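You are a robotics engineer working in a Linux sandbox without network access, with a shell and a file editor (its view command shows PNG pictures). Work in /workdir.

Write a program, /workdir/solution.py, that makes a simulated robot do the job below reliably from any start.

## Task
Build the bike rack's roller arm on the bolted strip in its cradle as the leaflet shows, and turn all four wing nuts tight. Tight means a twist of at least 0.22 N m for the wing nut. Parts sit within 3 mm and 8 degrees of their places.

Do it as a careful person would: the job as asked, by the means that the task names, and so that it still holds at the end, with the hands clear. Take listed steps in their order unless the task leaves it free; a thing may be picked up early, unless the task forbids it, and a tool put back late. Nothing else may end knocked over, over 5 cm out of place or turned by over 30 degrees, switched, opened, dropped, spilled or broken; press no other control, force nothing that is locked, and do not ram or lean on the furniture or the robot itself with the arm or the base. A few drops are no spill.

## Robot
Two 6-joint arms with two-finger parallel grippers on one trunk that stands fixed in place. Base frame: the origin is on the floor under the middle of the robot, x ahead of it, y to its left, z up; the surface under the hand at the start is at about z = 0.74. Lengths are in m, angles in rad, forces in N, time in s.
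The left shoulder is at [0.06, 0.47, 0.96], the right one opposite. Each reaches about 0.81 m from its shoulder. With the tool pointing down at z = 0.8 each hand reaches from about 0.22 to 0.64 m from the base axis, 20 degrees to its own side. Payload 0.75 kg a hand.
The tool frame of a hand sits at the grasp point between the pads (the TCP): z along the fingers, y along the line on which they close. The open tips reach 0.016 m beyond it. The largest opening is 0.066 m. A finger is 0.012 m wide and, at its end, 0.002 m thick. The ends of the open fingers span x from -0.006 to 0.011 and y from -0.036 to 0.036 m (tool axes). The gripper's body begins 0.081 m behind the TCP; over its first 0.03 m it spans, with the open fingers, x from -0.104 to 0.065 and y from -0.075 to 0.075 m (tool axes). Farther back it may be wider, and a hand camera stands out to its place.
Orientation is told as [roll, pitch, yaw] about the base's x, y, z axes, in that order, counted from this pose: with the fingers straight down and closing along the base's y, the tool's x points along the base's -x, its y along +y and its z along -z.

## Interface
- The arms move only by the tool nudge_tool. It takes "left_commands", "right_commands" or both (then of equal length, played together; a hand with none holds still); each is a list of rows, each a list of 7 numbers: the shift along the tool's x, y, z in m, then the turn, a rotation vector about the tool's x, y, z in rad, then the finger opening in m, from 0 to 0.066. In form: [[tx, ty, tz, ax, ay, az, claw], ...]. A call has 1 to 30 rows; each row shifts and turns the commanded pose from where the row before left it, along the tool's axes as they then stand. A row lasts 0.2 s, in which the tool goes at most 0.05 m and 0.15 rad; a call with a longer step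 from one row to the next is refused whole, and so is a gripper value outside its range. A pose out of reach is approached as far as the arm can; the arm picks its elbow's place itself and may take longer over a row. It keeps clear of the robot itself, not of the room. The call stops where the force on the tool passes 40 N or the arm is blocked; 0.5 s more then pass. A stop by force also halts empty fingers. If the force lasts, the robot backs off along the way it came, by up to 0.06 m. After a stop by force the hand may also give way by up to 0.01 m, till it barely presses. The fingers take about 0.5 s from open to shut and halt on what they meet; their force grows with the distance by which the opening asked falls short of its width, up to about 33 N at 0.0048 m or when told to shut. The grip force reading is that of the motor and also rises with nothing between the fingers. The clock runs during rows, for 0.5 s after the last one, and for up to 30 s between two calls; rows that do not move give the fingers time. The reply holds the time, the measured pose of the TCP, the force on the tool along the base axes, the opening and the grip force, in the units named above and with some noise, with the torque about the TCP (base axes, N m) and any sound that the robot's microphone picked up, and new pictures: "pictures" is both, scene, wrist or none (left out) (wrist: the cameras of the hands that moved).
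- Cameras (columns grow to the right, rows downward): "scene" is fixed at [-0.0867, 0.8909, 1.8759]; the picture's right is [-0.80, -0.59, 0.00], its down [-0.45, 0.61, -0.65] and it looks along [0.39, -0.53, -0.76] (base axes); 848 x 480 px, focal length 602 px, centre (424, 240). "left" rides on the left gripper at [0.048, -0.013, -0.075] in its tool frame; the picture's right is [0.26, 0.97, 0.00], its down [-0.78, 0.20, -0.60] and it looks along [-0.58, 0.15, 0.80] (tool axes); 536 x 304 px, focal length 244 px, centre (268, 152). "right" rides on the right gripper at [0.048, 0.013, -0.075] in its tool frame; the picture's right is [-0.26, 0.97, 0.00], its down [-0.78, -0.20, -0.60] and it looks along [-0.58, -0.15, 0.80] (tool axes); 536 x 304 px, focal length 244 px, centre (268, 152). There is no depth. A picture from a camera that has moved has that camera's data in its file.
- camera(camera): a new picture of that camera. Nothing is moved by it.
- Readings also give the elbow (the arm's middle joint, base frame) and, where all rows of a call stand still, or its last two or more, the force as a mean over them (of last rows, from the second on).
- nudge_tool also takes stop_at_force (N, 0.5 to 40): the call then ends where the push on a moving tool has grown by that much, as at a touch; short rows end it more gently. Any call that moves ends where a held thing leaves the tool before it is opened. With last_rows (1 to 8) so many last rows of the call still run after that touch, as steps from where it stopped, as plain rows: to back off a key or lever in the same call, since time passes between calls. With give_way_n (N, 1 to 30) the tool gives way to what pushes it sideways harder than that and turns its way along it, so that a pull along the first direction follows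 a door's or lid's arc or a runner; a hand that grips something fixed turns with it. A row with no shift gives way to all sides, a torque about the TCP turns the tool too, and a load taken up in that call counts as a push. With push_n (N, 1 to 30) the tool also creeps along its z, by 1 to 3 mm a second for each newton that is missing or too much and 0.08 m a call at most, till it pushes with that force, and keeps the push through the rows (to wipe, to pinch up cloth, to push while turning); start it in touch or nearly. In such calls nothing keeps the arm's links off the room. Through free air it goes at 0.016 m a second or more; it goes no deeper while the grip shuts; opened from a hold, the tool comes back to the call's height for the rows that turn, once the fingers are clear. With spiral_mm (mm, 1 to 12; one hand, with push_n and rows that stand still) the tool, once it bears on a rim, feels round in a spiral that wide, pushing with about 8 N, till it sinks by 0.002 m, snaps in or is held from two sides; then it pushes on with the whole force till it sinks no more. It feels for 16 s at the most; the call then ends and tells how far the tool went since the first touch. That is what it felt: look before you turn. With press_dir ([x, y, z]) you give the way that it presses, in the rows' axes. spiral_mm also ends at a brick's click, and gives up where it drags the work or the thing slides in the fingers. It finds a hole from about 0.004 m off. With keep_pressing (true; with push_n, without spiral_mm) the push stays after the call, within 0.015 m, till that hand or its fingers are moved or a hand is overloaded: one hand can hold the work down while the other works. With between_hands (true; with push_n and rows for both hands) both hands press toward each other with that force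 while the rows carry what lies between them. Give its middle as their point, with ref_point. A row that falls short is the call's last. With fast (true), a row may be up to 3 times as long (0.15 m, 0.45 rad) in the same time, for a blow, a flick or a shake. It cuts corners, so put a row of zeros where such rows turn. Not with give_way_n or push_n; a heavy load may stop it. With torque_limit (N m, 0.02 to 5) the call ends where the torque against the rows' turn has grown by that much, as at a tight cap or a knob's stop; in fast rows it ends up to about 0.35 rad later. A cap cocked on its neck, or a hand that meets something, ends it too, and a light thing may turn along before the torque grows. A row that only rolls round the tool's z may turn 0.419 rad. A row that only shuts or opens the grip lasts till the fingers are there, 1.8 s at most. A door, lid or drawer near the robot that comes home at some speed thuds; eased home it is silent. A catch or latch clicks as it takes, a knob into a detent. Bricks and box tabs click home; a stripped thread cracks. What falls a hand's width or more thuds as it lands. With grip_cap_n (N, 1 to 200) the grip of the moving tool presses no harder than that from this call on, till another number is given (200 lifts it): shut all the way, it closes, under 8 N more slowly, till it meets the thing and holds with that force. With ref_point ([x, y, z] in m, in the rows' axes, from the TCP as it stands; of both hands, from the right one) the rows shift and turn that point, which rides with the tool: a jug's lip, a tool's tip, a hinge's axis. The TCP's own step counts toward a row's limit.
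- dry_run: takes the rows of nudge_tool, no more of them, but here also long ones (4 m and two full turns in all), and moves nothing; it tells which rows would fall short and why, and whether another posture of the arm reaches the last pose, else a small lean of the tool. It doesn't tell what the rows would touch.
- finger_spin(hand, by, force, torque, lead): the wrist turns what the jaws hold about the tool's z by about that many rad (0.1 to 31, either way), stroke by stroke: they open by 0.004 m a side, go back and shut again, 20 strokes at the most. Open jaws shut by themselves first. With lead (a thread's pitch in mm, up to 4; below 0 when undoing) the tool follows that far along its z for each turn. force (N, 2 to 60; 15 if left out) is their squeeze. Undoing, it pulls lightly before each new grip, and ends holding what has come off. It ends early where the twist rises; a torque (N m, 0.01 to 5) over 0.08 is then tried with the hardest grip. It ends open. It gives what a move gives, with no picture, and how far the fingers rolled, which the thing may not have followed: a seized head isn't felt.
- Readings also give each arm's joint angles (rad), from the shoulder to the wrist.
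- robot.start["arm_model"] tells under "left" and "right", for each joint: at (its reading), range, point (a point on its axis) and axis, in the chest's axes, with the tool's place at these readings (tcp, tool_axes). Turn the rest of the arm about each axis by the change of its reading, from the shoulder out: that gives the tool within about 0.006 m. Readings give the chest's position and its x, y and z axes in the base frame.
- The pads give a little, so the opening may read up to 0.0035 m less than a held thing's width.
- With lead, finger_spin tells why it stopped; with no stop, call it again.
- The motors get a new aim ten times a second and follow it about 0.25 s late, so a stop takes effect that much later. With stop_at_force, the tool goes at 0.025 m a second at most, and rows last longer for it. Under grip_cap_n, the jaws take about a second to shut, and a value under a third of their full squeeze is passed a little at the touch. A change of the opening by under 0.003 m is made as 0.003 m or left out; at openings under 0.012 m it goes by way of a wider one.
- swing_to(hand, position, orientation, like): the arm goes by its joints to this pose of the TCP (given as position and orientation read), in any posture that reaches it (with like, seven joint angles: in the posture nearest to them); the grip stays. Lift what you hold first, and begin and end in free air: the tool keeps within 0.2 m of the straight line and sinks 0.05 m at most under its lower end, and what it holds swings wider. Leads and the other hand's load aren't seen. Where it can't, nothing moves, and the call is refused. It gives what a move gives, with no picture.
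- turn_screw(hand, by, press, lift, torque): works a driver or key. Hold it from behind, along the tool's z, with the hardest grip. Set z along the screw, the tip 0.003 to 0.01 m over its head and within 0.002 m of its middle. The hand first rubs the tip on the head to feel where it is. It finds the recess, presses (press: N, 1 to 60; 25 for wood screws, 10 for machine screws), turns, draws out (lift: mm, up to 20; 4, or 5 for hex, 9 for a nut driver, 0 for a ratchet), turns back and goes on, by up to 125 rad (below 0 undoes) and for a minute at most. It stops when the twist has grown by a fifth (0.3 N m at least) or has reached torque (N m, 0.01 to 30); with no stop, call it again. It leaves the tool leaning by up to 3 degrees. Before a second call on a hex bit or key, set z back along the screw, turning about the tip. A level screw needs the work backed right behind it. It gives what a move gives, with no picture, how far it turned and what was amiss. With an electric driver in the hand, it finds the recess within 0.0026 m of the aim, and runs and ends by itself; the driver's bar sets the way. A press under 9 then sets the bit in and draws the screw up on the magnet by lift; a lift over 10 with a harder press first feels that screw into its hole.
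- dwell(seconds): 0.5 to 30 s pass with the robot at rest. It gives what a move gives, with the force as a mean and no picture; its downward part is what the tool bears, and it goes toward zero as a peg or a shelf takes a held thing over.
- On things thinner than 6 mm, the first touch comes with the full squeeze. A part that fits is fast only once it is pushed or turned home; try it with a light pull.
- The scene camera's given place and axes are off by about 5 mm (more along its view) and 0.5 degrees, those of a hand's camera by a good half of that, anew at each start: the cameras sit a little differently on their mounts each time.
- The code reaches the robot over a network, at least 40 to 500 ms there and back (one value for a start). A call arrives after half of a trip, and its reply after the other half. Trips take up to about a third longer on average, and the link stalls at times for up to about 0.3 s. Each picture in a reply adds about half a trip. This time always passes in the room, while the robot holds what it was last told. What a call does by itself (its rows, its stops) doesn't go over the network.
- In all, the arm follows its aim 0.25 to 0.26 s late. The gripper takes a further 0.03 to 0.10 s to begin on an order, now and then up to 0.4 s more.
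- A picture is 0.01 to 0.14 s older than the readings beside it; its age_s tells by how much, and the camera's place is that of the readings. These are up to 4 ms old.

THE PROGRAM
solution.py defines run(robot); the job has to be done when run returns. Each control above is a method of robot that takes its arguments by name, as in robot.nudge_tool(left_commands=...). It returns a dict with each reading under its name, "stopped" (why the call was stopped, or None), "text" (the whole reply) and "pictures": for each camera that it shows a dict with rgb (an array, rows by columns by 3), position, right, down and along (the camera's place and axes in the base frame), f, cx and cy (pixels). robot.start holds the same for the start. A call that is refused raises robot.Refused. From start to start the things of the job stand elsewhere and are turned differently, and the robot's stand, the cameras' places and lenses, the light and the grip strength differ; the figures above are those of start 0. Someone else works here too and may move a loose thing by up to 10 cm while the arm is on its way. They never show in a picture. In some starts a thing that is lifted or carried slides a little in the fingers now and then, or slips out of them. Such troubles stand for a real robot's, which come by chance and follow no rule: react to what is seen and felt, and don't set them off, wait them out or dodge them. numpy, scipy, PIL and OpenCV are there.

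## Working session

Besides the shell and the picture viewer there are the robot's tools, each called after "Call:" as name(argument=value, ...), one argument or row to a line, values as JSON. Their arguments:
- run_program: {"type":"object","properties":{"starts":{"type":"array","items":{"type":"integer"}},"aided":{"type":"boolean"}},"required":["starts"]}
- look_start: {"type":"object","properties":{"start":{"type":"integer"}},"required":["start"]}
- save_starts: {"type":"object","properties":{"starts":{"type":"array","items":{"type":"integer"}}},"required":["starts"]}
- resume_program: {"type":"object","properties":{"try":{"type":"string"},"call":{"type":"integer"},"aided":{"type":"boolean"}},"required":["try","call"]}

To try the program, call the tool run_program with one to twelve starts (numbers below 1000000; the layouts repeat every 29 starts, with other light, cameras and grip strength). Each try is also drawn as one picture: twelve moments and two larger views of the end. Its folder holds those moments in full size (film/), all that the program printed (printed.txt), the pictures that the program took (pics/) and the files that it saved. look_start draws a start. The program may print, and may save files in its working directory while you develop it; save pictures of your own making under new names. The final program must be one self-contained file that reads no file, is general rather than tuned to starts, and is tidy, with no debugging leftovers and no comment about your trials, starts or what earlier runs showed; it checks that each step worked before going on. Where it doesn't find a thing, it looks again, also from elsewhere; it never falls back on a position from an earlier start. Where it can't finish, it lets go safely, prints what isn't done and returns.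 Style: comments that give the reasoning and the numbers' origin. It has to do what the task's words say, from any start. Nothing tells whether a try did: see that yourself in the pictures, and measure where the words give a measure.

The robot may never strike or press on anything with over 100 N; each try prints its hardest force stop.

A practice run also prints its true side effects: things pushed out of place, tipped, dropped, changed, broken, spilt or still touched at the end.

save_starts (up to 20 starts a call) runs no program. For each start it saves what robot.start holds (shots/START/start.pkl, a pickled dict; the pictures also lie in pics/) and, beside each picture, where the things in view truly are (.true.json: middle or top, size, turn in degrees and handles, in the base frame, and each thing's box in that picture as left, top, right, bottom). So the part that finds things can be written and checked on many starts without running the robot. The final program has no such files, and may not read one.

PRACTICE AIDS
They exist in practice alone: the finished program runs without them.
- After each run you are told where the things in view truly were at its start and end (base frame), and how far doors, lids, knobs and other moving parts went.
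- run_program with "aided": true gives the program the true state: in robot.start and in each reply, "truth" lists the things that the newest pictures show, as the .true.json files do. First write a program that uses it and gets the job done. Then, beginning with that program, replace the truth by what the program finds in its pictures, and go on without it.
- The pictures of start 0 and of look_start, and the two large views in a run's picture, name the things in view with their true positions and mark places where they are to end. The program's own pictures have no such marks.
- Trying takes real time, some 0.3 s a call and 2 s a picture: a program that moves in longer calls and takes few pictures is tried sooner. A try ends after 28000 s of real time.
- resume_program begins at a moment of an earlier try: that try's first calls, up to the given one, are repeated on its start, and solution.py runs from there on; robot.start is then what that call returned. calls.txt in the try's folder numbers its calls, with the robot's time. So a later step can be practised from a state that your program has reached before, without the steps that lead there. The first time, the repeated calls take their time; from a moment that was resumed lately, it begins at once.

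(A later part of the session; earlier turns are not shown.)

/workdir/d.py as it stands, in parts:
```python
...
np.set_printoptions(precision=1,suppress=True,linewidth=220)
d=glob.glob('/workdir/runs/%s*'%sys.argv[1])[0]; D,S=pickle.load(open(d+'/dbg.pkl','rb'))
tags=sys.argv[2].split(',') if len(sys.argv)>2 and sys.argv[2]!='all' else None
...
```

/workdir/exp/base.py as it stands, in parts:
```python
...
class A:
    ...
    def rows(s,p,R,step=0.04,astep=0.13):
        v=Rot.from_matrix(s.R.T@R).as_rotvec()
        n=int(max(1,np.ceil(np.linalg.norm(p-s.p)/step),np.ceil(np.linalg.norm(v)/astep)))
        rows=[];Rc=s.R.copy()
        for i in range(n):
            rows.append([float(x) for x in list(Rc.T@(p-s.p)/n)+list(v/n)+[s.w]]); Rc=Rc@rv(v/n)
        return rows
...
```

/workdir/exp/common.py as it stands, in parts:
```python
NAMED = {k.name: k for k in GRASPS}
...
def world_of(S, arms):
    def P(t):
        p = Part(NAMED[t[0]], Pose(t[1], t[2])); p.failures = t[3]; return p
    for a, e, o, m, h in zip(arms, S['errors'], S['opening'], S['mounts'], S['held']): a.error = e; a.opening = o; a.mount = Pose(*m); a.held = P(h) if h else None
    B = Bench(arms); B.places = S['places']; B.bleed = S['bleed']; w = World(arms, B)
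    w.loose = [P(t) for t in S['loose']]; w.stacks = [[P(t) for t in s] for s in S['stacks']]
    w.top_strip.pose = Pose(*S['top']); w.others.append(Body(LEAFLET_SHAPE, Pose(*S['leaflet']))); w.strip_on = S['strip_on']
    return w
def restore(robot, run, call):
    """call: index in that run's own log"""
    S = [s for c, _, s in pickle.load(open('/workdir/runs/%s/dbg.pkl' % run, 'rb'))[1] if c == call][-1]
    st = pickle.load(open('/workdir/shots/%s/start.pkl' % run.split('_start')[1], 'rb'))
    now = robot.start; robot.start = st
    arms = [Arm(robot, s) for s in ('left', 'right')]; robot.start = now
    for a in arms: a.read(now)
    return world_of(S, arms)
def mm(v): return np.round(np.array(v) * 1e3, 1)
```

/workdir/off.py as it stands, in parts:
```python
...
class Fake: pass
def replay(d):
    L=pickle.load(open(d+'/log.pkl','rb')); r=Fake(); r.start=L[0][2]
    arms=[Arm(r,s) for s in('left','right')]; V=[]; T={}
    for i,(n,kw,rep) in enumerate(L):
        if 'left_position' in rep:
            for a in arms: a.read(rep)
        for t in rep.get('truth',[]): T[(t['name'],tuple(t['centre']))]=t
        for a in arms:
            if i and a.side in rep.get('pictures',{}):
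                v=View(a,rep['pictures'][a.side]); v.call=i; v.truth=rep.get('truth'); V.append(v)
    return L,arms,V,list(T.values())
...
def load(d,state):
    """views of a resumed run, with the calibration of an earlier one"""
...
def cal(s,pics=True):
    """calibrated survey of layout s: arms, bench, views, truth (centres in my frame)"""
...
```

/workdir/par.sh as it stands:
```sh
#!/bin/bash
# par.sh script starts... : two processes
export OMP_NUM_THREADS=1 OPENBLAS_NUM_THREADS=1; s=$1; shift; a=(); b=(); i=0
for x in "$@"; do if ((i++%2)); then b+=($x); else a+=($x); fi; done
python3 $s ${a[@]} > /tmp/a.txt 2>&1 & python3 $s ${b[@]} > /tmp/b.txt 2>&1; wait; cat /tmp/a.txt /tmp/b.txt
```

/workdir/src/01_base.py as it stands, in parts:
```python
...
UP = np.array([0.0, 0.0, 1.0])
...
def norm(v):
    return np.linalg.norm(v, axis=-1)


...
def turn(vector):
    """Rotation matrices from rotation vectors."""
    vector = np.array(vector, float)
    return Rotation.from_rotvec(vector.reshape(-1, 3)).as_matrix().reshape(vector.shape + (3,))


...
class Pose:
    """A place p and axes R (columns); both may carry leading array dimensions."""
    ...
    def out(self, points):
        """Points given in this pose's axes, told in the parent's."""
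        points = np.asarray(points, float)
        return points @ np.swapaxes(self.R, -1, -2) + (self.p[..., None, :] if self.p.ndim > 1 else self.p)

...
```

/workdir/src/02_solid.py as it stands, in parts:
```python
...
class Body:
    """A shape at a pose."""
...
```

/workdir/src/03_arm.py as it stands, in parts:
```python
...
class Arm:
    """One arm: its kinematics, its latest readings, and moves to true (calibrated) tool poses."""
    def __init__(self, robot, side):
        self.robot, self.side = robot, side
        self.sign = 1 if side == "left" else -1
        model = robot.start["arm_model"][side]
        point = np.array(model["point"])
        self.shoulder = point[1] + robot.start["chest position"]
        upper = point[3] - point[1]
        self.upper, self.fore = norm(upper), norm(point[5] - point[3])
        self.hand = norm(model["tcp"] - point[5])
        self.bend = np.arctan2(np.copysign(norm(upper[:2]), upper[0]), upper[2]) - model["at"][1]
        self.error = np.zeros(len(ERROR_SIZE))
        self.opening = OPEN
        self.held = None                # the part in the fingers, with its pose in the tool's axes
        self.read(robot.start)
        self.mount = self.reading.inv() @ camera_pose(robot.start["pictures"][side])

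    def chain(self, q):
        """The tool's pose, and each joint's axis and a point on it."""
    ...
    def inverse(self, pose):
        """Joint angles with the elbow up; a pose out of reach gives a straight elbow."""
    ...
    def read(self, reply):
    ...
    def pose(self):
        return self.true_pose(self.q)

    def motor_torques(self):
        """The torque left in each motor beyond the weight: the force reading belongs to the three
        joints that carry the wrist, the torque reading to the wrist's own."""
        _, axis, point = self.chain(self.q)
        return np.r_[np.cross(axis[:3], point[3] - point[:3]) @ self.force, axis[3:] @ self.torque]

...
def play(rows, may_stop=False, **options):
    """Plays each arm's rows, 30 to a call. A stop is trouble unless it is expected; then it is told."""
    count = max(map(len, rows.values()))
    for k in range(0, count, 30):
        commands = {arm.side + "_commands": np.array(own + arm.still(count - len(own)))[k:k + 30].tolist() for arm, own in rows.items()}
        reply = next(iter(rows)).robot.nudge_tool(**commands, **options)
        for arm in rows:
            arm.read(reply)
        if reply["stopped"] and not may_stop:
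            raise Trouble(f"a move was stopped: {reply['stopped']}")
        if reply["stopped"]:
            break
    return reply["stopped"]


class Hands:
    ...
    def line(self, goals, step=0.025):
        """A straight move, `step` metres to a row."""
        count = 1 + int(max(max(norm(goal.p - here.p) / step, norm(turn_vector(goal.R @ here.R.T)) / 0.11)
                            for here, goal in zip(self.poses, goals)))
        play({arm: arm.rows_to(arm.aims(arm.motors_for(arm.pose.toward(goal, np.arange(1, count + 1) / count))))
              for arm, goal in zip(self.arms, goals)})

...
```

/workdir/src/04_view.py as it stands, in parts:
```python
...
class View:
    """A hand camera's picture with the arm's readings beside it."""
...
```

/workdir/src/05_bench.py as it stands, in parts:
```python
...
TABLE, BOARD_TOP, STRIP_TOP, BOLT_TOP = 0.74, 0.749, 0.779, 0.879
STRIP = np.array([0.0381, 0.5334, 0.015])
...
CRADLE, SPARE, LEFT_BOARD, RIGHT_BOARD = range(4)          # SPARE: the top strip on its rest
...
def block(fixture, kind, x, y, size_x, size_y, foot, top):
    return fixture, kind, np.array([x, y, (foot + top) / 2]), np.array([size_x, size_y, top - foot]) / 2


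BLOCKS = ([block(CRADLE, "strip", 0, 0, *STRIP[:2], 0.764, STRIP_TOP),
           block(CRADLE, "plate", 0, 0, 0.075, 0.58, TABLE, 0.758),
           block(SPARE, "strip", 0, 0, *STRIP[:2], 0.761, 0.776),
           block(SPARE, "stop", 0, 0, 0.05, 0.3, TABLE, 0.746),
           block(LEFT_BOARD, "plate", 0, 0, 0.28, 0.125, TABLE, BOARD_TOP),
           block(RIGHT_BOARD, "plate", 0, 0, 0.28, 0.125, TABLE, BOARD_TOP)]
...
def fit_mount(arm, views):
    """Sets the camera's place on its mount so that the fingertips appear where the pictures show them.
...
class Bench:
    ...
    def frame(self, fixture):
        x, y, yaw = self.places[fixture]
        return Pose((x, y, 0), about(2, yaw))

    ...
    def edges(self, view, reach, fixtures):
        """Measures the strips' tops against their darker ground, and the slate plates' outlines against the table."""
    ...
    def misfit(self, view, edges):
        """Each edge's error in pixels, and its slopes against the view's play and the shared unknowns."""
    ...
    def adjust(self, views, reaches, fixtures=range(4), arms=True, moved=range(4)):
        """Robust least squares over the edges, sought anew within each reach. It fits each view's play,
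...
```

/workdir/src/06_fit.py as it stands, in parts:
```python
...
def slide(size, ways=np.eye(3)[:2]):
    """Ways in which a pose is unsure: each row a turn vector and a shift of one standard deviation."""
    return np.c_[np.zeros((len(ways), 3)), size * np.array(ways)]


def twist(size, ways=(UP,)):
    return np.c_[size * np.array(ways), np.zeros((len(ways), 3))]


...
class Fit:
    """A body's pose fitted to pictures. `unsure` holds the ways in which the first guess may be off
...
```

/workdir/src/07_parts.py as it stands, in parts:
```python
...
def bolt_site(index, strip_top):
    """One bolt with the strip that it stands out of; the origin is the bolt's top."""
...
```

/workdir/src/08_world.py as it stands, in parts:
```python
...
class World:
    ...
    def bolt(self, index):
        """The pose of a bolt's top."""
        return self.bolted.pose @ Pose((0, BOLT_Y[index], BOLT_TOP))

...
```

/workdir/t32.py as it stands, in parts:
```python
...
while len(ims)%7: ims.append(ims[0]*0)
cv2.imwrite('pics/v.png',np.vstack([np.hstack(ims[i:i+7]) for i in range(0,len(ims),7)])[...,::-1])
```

```bash
cd /workdir; cat >> off.py <<'E'
exec(open('/workdir/exp/common.py').read().replace('def mm','def _mm'))
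def dbg(*a,**k): pass
class Run:
    """a logged run: .at(call) sets the arms' readings; .view(call); .world(call)"""
    def __init__(s,name):
        s.d=glob.glob('/workdir/runs/%s*'%name)[0]; s.L=pickle.load(open(s.d+'/log.pkl','rb')); s.D,s.S=pickle.load(open(s.d+'/dbg.pkl','rb'))
        r=Fake(); r.start=s.L[0][2]
        if 'left' not in r.start.get('pictures',{}) or 'arm_model' not in r.start: r.start=pickle.load(open('/workdir/shots/%s/start.pkl'%s.d.split('_start')[1],'rb'))
        s.arms=[Arm(r,x) for x in('left','right')]
        if s.S: s.world(s.S[0][0])
    def world(s,call): s.W=world_of([st for c,_,st in s.S if c<=call][-1],s.arms); s.at(call); return s.W
    def at(s,c):
        for a in s.arms: a.read(s.L[c][2])
        return [a for a in s.arms if a.side+'_commands' in s.L[c][1]]
    def view(s,c,side=None):
        s.at(c); P=s.L[c][2]['pictures']; side=side or [k for k in P if k!='scene'][0]; v=View(s.arms[side=='right'],P[side]); v.truth=s.L[c][2].get('truth'); v.call=c; return v
    def get(s,tag,lo=0,hi=1e9): return [(c,a,{n:unplain(v) for n,v in k.items()}) for c,t,a,k in s.D if t==tag and lo<=c<=hi]
    def trace(s,lo,hi,ref):
        for c in range(lo,hi+1):
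            for a in s.at(c): print(c,a.side[0],mm(a.pose.p-ref),'F',a.force,'T',a.torque,'w',mm(a.width),len(s.L[c][1][a.side+'_commands']),s.L[c][2]['stopped'] or '')
def unplain(v):
    if isinstance(v,(tuple,list)) and len(v)==3 and isinstance(v[0],str) and v[0]=='pose': return Pose(v[1],v[2])
    return [unplain(x) for x in v] if isinstance(v,list) else v
E
python - <<'E'
from off import *
R=Run('020')
for lo,hi in((136,158),(406,418),(428,438),(533,543)):
    b=R.get('bolt',0,lo+6)[-1][2]['now']; h=R.get('held',0,lo+6)[-1][2]['now']; a=R.at(hi)[0]
    for c in range(lo,hi+1):
        R.at(c); print(c,mm((a.pose@h).p-b.p),a.force,mm(a.motor_torques()[:3]/10))
    print()
E
```

```text
136 [-1.3 -1.2 13.7] [-2.  -1.7  2.3] [ -12.5 -138.7  -33.4]
137 [-1.7 -0.8  9.7] [-6.  -3.   1.6] [  39.  -161.7   34.5]
138 [2.  0.9 9.6] [-6.3 -5.  -0.2] [-27.8 -99.7  99. ]
139 [ 1.3 -0.2  6.3] [ 7.7  6.2 -1.3] [ 37.3 188.3 -82.6]
140 [-1.4 -1.8 11.8] [ 2.9  1.1 -5.4] [-31.6 282.4 114. ]
141 [-0.1 -0.3 11.9] [-5.6 -3.6  2. ] [   6.8 -181.3   21.7]
142 [ 1.1  0.8 10.3] [-0.9 -1.5  3. ] [ -33.1 -156.1  -64.4]
143 [ 0.4  0.8 10.1] [ 1.4  0.1 -2.7] [-31.5 137.6  60.4]
144 [-0.1  1.2  9.8] [8.5 5.6 0. ] [  -6.3  138.3 -119.1]
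145 [ 0.3 -1.6  7.7] [ 9.6  6.5 -1.7] [  1.2 230.9 -91.7]
146 [-0.8 -0.4  8. ] [ 4.1  2.6 -4. ] [ -6.  243.6  52.2]
147 [ 0.6 -1.2  9.7] [-6.6 -4.7  0.4] [  -9.3 -127.9   83.9]
148 [1.6 1.1 8.9] [1.5 1.  2.4] [ -0.6 -83.3 -87.5]
149 [-0.9 -0.1  7.7] [ 5.6  4.4 -2.6] [ 22.2 211.5 -12.8]
150 [-1.3  0.3  7.8] [ 5.8  4.3 -1.1] [ 13.3 145.9 -55.4]
151 [-0.4  0.8  8.2] [ 6.   4.8 -1.7] [ 27.  178.7 -44.3]
152 [ 0.4 -0.3  8.4] [ 2.2  2.3 -3.3] [ 30.4 189.3  54. ]
153 [ 1.1 -0.7  8.4] [0.4 1.1 2.1] [ 30.8 -81.2 -69.1]
154 [ 1.  -0.7  8.2] [-0.2  1.2  3.3] [  49.5 -140.8  -96.9]
155 [ 0.9 -0.4  6.2] [0.8 0.4 4.6] [  -5.1 -194.  -137.1]
156 [ 1.1 -0.3  4.2] [-0.3  1.1  2.9] [  48.3 -125.   -83.9]
157 [ 1.6 -0.1  4. ] [-0.7 -0.5  6.6] [  -1.1 -306.3 -170.3]
158 [2.2 0.2 3.3] [1.3 0.9 8.9] [   1.  -377.4 -263. ]

406 [12.2 28.7 22.9] [-7.9  2.9 -1.7] [ -9.3 -51.2 128.3]
407 [ 0.3  0.3 21.5] [ 8.3 -3.9 -0.9] [  2.5 181.7 -62.8]
408 [ 0.2  1.2 17.4] [ 2.3 -0.6  3.3] [  20.8 -117.  -116.7]
409 [-0.9  0.1 15. ] [-0.8  0.8  1.4] [ 17.3 -80.1 -28.6]
410 [-0.7 -0.4 14. ] [ 1.3 -0.7  3.3] [  -3.2 -130.4 -108.2]
411 [-0.8 -0.3 13.8] [ 0.5 -0.5  3.4] [ -10.8 -146.8 -102.6]
412 [-0.3  0.8  9.7] [-3.1  1.4  1.6] [  -3.  -121.8   -9. ]
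413 [-0.2  0.1  6.9] [-5.9  3.1 -0.3] [ 13.6 -78.1  79.7]
414 [ 1.  -0.5  6.1] [ 2.1 -1.   2.7] [  -0.5  -92.9 -100.7]
415 [ 0.6 -0.2  4.6] [ 2.8 -1.3  5.6] [   0.7 -216.8 -190.2]
416 [ 0.9 -0.3  4.5] [ 2.5 -0.3  7.1] [  36.6 -295.4 -224.4]
417 [1.6 0.2 3.4] [-2.1  0.6  7.8] [ -16.  -389.1 -193.7]
418 [1.7 0.2 3.3] [-3.4  1.2  8.6] [ -16.3 -445.3 -200.1]

428 [ 0.5  0.6 11. ] [ 7.9 -4.4  0.8] [  -0.9   92.7 -126.6]
429 [-0.4 -0.6 10.2] [10.2 -5.7 -0.6] [  -1.5  191.2 -120. ]
430 [-0.   0.6 10. ] [ 3.  -1.   3.4] [  25.4 -105.8 -130.4]
431 [-0.9  0.3  7.9] [-7.5  4.6 -0.8] [ 16.7 -86.6 126.4]
432 [-0.6 -0.1  7.9] [-7.5  4.  -0.4] [  -6.8 -100.1  111.7]
433 [ 1.3 -1.1  7.9] [ 0.2 -0.3  3. ] [  -7.3 -127.9  -86.5]
434 [ 1.1 -1.1  6.2] [ 1.4 -1.   3.5] [  -8.5 -131.  -116.7]
435 [ 1.4 -1.1  4.3] [0.9 0.3 3. ] [  30.9 -123.9  -90.1]
436 [ 1.8 -1.5  3.1] [ 1.  -1.3  5.5] [ -28.7 -222.9 -169.1]
437 [ 2.3 -1.7  3. ] [ 2.  -0.4 10.1] [  27.5 -420.3 -300.4]
438 [ 3.1 -1.3  3. ] [-0.4  1.2 13.5] [  37.7 -608.4 -358.2]

533 [ 0.7  1.5 24.9] [-8.   8.9  0.9] [  27.3 -200.3   -1.8]
534 [ 0.7  1.4 24.9] [-8.2  8.1  0.2] [ -12.6 -155.2   18.1]
535 [ 0.2 -1.1 23.3] [-1.2  2.2  2.3] [  37.9 -160.5  -63.7]
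536 [-1.5 -0.6 18.9] [ 14.6 -15.4  -1.6] [-11.2 342.8  -7.5]
537 [-0.3 -0.2 20.3] [10.1 -9.9 -1.2] [ 21.9 237.6  -1.3]
538 [-0.8 -0.1 20.2] [-11.8  11.8  -0.5] [ -16.6 -171.5   59.7]
539 [-0.6 -0.5 18.1] [-3.   1.8  2.7] [ -51.4 -192.9  -71. ]
540 [ 0.1 -1.  17.5] [ 2.4 -1.1  2.7] [  54.5 -124.6  -87.7]
541 [ 0.4 -0.7 15.1] [ 2.6 -2.9  3.1] [  -8.3 -131.5 -104.6]
542 [ 1.1 -0.9 14.8] [ 4.6 -3.6  7.1] [  45.1 -337.3 -230.2]
543 [ 2.4 -0.5 14.6] [ 6.6 -4.3  9.1] [  97.8 -429.6 -296.6]
```

```bash
cd /workdir; cat > t33.py <<'E'
from off import *
R=Run('020'); rows=[]
for c in range(66,len(R.L)):
    R.at(c-1); before={a:(a.q.copy(),a.reading,a.motor_torques()) for a in R.arms}
    for a in R.at(c):
        q0,P,t0=before[a]; big=0
        for r in R.L[c][1][a.side+'_commands']: P=P@Pose(r[:3],turn(r[3:6])); big+=norm(np.array(r[:3]))
        reach=norm(a.chain(a.q)[2][3,:2]-a.shoulder[:2])
        rows.append(np.r_[c,big,reach,a.inverse(P)-q0,a.q-q0,t0,a.motor_torques()])
X=np.array(rows); np.save('cache/steps.npy',X)
cmd,dq,t0,t1=X[:,3:9]*1e3,X[:,9:15]*1e3,X[:,15:21],X[:,21:27]
W,H=420,300; ims=[]
def plot(x,y,xr,yr,title,col=None):
    im=np.full((H,W,3),255,np.uint8); f=lambda x,y:(int((x-xr[0])/(xr[1]-xr[0])*W),int(H-(y-yr[0])/(yr[1]-yr[0])*H))
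    cv2.line(im,f(0,yr[0]),f(0,yr[1]),(180,)*3); cv2.line(im,f(xr[0],0),f(xr[1],0),(180,)*3)
    for k,(a,b) in enumerate(zip(x,y)): cv2.circle(im,f(a,b),2,(0,0,0) if col is None else [(255,0,0),(0,160,0),(0,0,255)][int(col[k])],-1)
    cv2.putText(im,f'{title} x{xr} y{yr}',(3,12),0,.4,(0,0,0)); im[-1]=0; im[:,-1]=0; return im
for j in (0,1,2,4):
    prev=np.r_[0,dq[:-1,j]]; ok=(X[:,1]>1e-4)&(X[:,1]<.03)&(np.r_[0,X[:-1,1]]>1e-4)&(np.r_[0,X[:-1,1]]<.03)&(np.abs(prev)>1)
    s=np.sign(prev)
    ims.append(plot((cmd[:,j]*s)[ok],((cmd-dq)[:,j]*s)[ok],(-40,30),(-30,15),f'j{j} cmd*dir vs lagchange',(s[ok]>0)*2))
    ok=(X[:,1]>1e-4)&(X[:,1]<.03)
    ims.append(plot(dq[ok,j],t1[ok,j],(-20,20),(-4,4) if j in(1,2) else (-1,1),f'j{j} dq vs torque'))
    ims.append(plot((cmd-dq)[ok,j],(t1-t0)[ok,j],(-30,30),(-6,6) if j in(1,2) else (-1.5,1.5),f'j{j} dlag vs dtorque'))
cv2.imwrite('pics/v.png',np.vstack([np.hstack(ims[i:i+3]) for i in range(0,12,3)])[...,::-1])
E
python t33.py
```

```text
(no output)
```

View /workdir/pics/v.png

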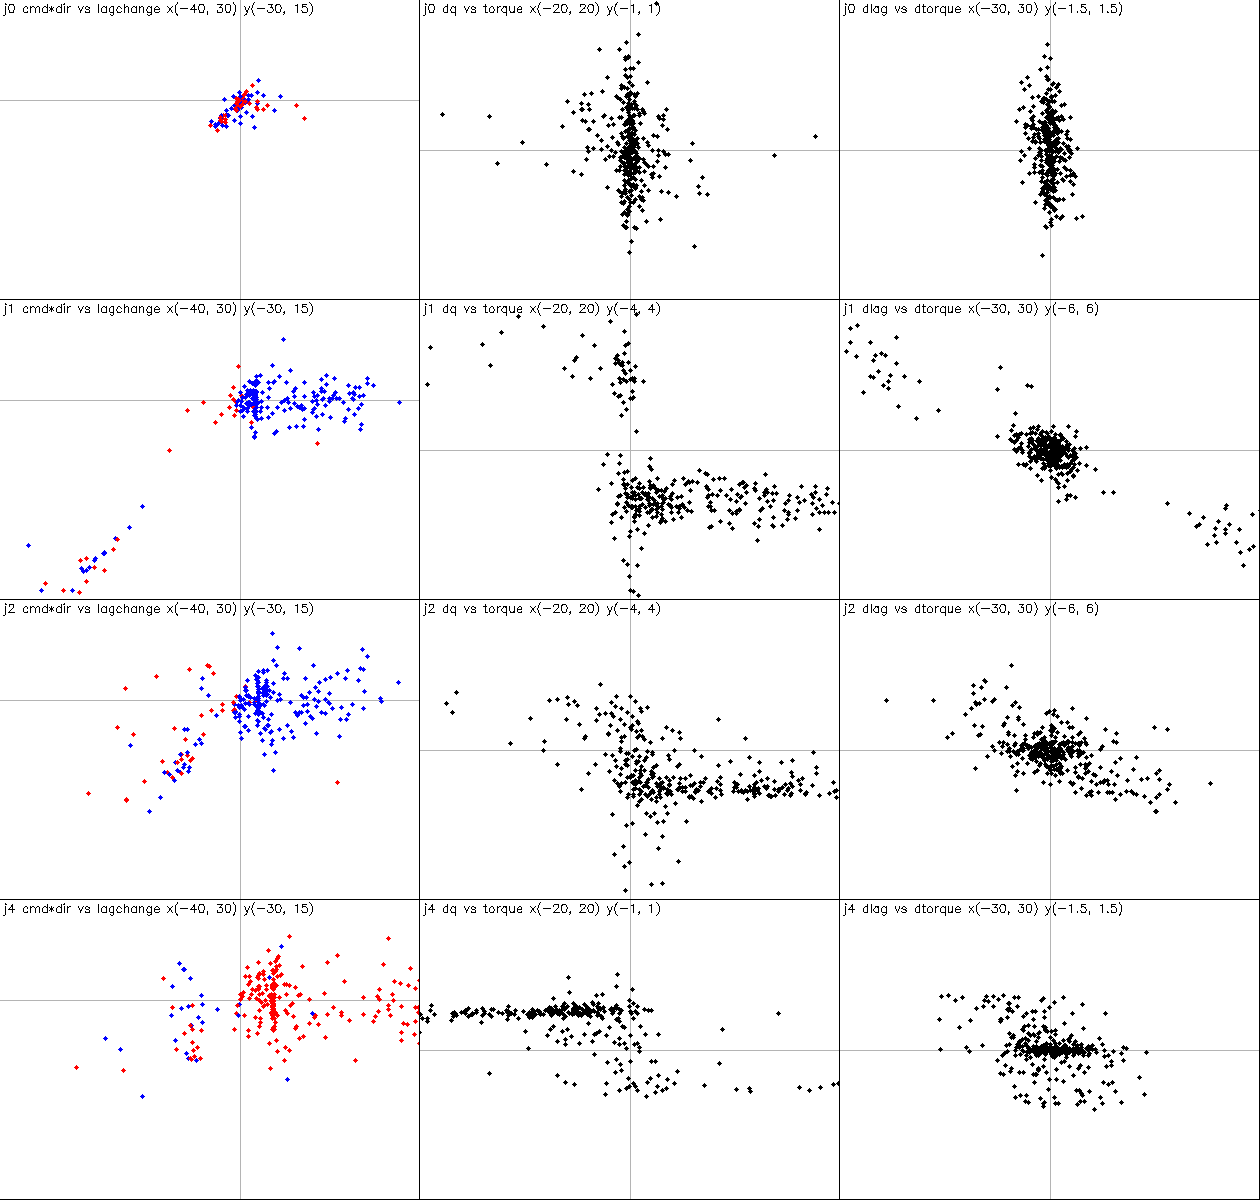

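```bash
cd /workdir; python - <<'E'
from off import *
R=Run('020')
seqs=[]; cur=[]
X=np.load('cache/steps.npy'); cmd,dq=X[:,3:9]*1e3,X[:,9:15]*1e3
ok=(X[:,1]>1e-4)&(X[:,1]<.02)&(dq[:,1]>1)&(dq[:,2]>0); ok=ok&np.r_[False,ok[:-1]]
e=cmd-dq; k=np.flatnonzero(ok[1:]&ok[:-1])
print(len(k),'std',e[ok].std(0),'mean',e[ok].mean(0)); print('autocorr',[round(np.corrcoef(e[k,j],e[k+1,j])[0,1],2) for j in range(6)]); print(np.corrcoef(e[ok].T).round(1))
for lo,hi in((0.0015,.004),(.004,.009),(.009,.02)):
    m=ok&(X[:,1]>lo)&(X[:,1]<hi); print(lo,m.sum(),e[m].std(0))
st=X[:,1]<1e-9; print('still',dq[st].std(0))
print(R.L[100][2]['text'][:60], R.L[100][1])
E
```

```text
68 std [1.3071 1.8478 3.0849 2.631  2.9886 3.7856] mean [ 0.1812 -0.0297 -0.3248  0.0355  0.2776 -0.0127]
autocorr [np.float64(0.12), np.float64(-0.26), np.float64(-0.04), np.float64(-0.01), np.float64(-0.11), np.float64(-0.07)]
[[ 1.   0.1 -0.1 -0.6  0.1  0.5]
 [ 0.1  1.  -0.5 -0.1  0.6 -0. ]
 [-0.1 -0.5  1.   0.1 -0.7  0. ]
 [-0.6 -0.1  0.1  1.  -0.1 -0.6]
 [ 0.1  0.6 -0.7 -0.1  1.  -0.1]
 [ 0.5 -0.   0.  -0.6 -0.1  1. ]]
0.0015 41 [1.1228 1.3113 2.8348 2.3467 2.2019 2.3939]
0.004 18 [2.0039 1.6894 2.8361 3.5354 3.6812 4.9632]
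0.009 45 [1.0504 2.0606 2.9804 2.3678 2.9054 4.1291]
still [0.7055 2.299  2.5507 1.9569 3.1566 2.6317]
time_s: 188.5
left_position: [0.4727, 0.2716, 0.8931]
left_o {'left_commands': [[0.0007293348626762342, 0.0006213459655933784, 0.002678249994233939, -0.0013592645045100223, 0.0001659429752691131, -0.00042209627665791094, 0.0]]}
```

```bash
cd /workdir; python - <<'E'
from off import *
R=Run('020'); out={}
for c in range(67,len(R.L)):
    k=R.L[c][1]; side=[s for s in('left','right') if s+'_commands' in k][0]; rows=np.array(k[side+'_commands'])
    if np.abs(rows[:,:6]).sum()>0: continue
    kp=R.L[c-1][1]; prev=np.array(kp.get(side+'_commands',np.zeros((1,7)))); big=norm(prev[:,:3]).max()
    d=np.array(R.L[c][2][side+'_position'])-R.L[c-1][2][side+'_position']
    out.setdefault(('look' if 'pictures' in k else 'grip','still' if big==0 else 'small' if big<.009 else 'big'),[]).append(d)
for k,v in out.items(): print(k,len(v),mm(np.std(v,0)),mm(np.abs(v).max(0)))
E
cat /tmp/a.txt /tmp/b.txt | tail -n +1 | cut -c1-220
```

```text
('grip', 'still') 20 [0.5 0.3 0.4] [2.1 1.  1.4]
('look', 'big') 23 [0.7 0.4 0.5] [2.7 1.1 1.2]
('grip', 'small') 19 [0.6 0.3 2.1] [1.5 0.9 8. ]
('look', 'small') 29 [0.2 0.2 0.3] [0.8 0.7 1.2]
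('grip', 'big') 11 [0.2 0.3 1.5] [0.6 0.5 4.9]
('look', 'still') 10 [0.1 0.1 0.2] [0.4 0.1 0.8]
2 27s wing 2 l c4.0 @[0.29 0.49] t120 pl22 R16 ->t108 l0
6 81s short2 l c1.4 @[0.5  0.31] t0 pl0 ->t0 l0; wing 2 r c4.0 @[ 0.43 -0.5 ] t89 pl20 R16 ->t109 l0
8 70s short2 l c1.6 @[0.4  0.19] t0 pl0 ->t0 l0
11 109s short2 l c1.6 @[0.53 0.25] t20 pl9 ->t0 l15
15 66s short2 l c1.6 @[0.41 0.18] t0 pl0 ->t0 l0
18 117s wing 2 r c3.7 @[ 0.38 -0.33] t90 pl10 R16 ->t80 l0
20 56s wing 2 l c4.0 @[0.29 0.53] t91 pl14 R10 ->t93 l0
22 111s wing 2 r c4.1 @[ 0.59 -0.27] t131 pl10 R16 ->t130 l0
24 54s wing 2 r c3.8 @[ 0.34 -0.33] t90 pl14 R16 ->t100 l0
26 123s 
28 39s short2 l c1.6 @[0.4 0.2] t0 pl0 ->t0 l0; wing 2 r c3.6 @[ 0.36 -0.41] t131 pl22 R16 ->t111 l0
4 53s wing 2 r c4.2 @[ 0.65 -0.3 ] t92 pl20 R10 ->t75 l0
7 93s 
10 87s 
12 91s wing 1 l c3.8 @[0.45 0.55] t91 pl20 R16 ->t111 l0; wing 2 r c3.9 @[ 0.64 -0.33] t88 pl20 R16 ->t88 l0
16 98s wing 1 r c3.9 @[ 0.31 -0.26] t87 pl10 R10 ->t92 l0; wing 2 l c4.2 @[0.29 0.49] t88 pl10 R10 ->t97 l0
19 59s 
21 71s 
23 83s short2 l c1.6 @[0.54 0.27] t0 pl7 ->t0 l8
25 39s wing 2 l c3.7 @[0.34 0.46] t91 pl20 R16 ->t91 l0
27 119s 
```

```bash
cd /workdir; cat > t34.py <<'E'
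from off import *
import copy
R=Run('020'); W=R.world(66); B=W.bench
V=[R.view(c) for c in range(1,66) if R.L[c][2].get('pictures')]
for a in R.arms: B.mounts[a]=fit_mount(a,[v for v in V if v.arm is a][:6])
e0=[a.error.copy() for a in R.arms]; p0=B.places.copy()
calls=[(c,a[0]) for c,a,k in R.get('bolt')][::2]
for top,plate in((.779,.758),(.781,.758),(.7825,.758),(.784,.758),(.7825,.76),(.7825,.756)):
    B.blocks=list(BLOCKS); B.blocks[0]=block(CRADLE,'strip',0,0,*STRIP[:2],top-.015,top); B.blocks[1]=block(CRADLE, "plate", 0, 0, 0.075, 0.58, TABLE, plate)
    sh=B.adjust(V,(3,2,2)); err=np.concatenate([B.misfit(v,B.edges(v,2,range(4)))[0] for v in V])
    print(top,plate,round(sh,4),len(err),np.sqrt(np.mean(np.minimum(err**2,.6))).round(4),mm(B.places[0,:2]-(B.places[1,:2]-[.103,-.033])),[mm(a.error[12]) for a in R.arms])
    if (top,plate)==(.7825,.758):
      for L in(.094,.0965,.098,.0995,.101):
        res=[]
        for c,i in calls:
            v=R.view(c); h=R.get('held',c,c)[-1]; site=bolt_site(i,BOLT_TOP-L); g=Pose(B.bolt(i,top+L),B.frame(0).R)
            f=Fit(Body(site,g),[v],[slide(.002),slide(.0015,[UP]),twist(.006,np.eye(3))],[Body(NAMED[h[1][0]].shape,v.tool@h[2]['now'])]+[p for s in world_of([st for cc,_,st in R.S if cc<=c][-1],[Fake(),Fake()]).stacks for p in s])
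            res.append([f.share,*(f.pose.p-g.p)*1e3])
        print('  L',L,np.mean(res,0).round(3),np.std(res,0).round(2))
E
python t34.py
```

```text
0.779 0.758 0.9802 8675 0.2365 [ 1.3 -0. ] [np.float64(-4.2), np.float64(-2.0)]
0.781 0.758 0.9901 8685 0.1994 [0.9 0. ] [np.float64(-0.8), np.float64(0.9)]
0.7825 0.758 0.9921 8687 0.2159 [0.4 0.1] [np.float64(1.5), np.float64(2.8)]
  L 0.094 [ 0.698 -0.227 -0.161 -0.125] [0.09 0.67 0.82 0.71]
  L 0.0965 [ 0.726 -0.233 -0.278  0.162] [0.07 0.68 0.56 0.93]
  L 0.098 [ 0.728 -0.347 -0.24  -0.225] [0.07 0.6  0.4  0.65]
  L 0.0995 [ 0.722 -0.449 -0.194 -0.644] [0.07 0.59 0.41 0.42]
  L 0.101 [ 0.711 -0.583 -0.137 -1.024] [0.07 0.69 0.55 0.46]
0.784 0.758 0.9736 8685 0.2645 [0.  0.1] [np.float64(3.5), np.float64(4.4)]
0.7825 0.76 0.994 8718 0.1917 [0.3 0. ] [np.float64(-1.6), np.float64(-0.3)]
0.7825 0.756 0.9715 8670 0.2632 [0.5 0.1] [np.float64(3.4), np.float64(4.7)]
```

```bash
cd /workdir; cat > t35.py <<'E'
from off import *
import sys
for s in map(int,sys.argv[1:]):
  arms,B,V,T=cal(s)
  for a in arms: B.mounts[a]=fit_mount(a,[v for v in V if v.arm is a][:6])
  out=[]
  for top,plate,spare,board in((.7825,.76,.776,.749),(.7825,.761,.776,.749),(.7825,.759,.776,.749),(.7825,.76,.775,.749),(.7825,.76,.777,.749),(.7825,.76,.776,.748),(.7825,.76,.776,.75)):
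    B.blocks=list(BLOCKS); B.blocks[0]=block(CRADLE,'strip',0,0,*STRIP[:2],top-.015,top); B.blocks[1]=block(CRADLE, "plate", 0, 0, 0.075, 0.58, TABLE, plate)
    B.blocks[2]=block(SPARE, "strip", 0, 0, *STRIP[:2], spare-.015, spare); B.blocks[4:6]=[block(f, "plate", 0, 0, 0.28, 0.125, TABLE, board) for f in(2,3)]
    sh=B.adjust(V,(2,2)); err=np.concatenate([B.misfit(v,B.edges(v,2,range(4)))[0] for v in V])
    out.append(np.sqrt(np.mean(np.minimum(err**2,.6))))
  print(s,np.round(out,3))
E
./par.sh t35.py 0 4 9 13 20 26; python - <<'E'
from off import *
arms,B,V,T=cal(0,False)
print([(t['name'],t['size'],t.get('foot_top_z')) for t in T if t['name'] in('top strip','bolted strip','arm cradle','left peg board')][:5])
R=Run('020'); seen={}
for n,k,r in R.L[560:]:
    for t in r.get('truth',[]):
        if abs(t['centre'][0]-.47)<.005 and t['centre'][2]>.78: seen[(t['name'],round(t['centre'][1],2),round(t['centre'][2],2))]=t.get('foot_top_z')
print(seen)
E
```

```text
0 [0.211 0.218 0.216 0.211 0.217 0.212 0.22 ]
9 [0.266 0.257 0.213 0.209 0.222 0.213 0.245]
20 [0.196 0.205 0.201 0.197 0.206 0.198 0.209]
4 [0.195 0.208 0.199 0.198 0.203 0.197 0.202]
13 [0.195 0.202 0.2   0.196 0.203 0.191 0.21 ]
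26 [0.202 0.213 0.205 0.205 0.209 0.205 0.212]
[('top strip', [0.533, 0.038, 0.015], [0.761, 0.776]), ('bolted strip', [0.533, 0.038, 0.119], [0.764, 0.883]), ('arm cradle', [0.58, 0.075, 0.04], [0.74, 0.78]), ('left peg board', [0.125, 0.28, 0.023], [0.74, 0.763])]
{('rack roller', 0.27, 0.82): [0.788, 0.848], ('nylon washer', 0.27, 0.85): [0.848, 0.853], ('nylon washer', 0.27, 0.79): [0.783, 0.788], ('short spacer', -0.04, 0.88): [0.868, 0.898], ('rack roller', -0.21, 0.82): [0.788, 0.848], ('nylon washer', -0.21, 0.79): [0.783, 0.788], ('nylon washer', -0.21, 0.85): [0.848, 0.853], ('short spacer', -0.04, 0.8): [0.783, 0.811], ('rope pulley', -0.04, 0.82): [0.811, 0.825], ('bolted strip', 0.03, 0.82): [0.764, 0.883], ('short spacer', -0.04, 0.87): [0.859, 0.888], ('short spacer', -0.04, 0.86): [0.847, 0.876], ('short spacer', -0.04, 0.85): [0.835, 0.865], ('short spacer', -0.04, 0.84): [0.825, 0.853], ('long spacer', 0.03, 0.94): [0.898, 0.971], ('long spacer', 0.03, 0.93): [0.891, 0.963], ('long spacer', 0.03, 0.92): [0.88, 0.952], ('long spacer', 0.03, 0.91): [0.872, 0.944], ('long spacer', 0.03, 0.9): [0.861, 0.933], ('long spacer', 0.03, 0.89): [0.851, 0.922], ('long spacer', 0.03, 0.88): [0.839, 0.911], ('long spacer', 0.03, 0.86): [0.828, 0.899], ('long spacer', 0.03, 0.85): [0.815, 0.886], ('long spacer', 0.03, 0.84): [0.803, 0.875], ('long spacer', 0.03, 0.83): [0.792, 0.863], ('long spacer', 0.03, 0.82): [0.783, 0.854]}
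```

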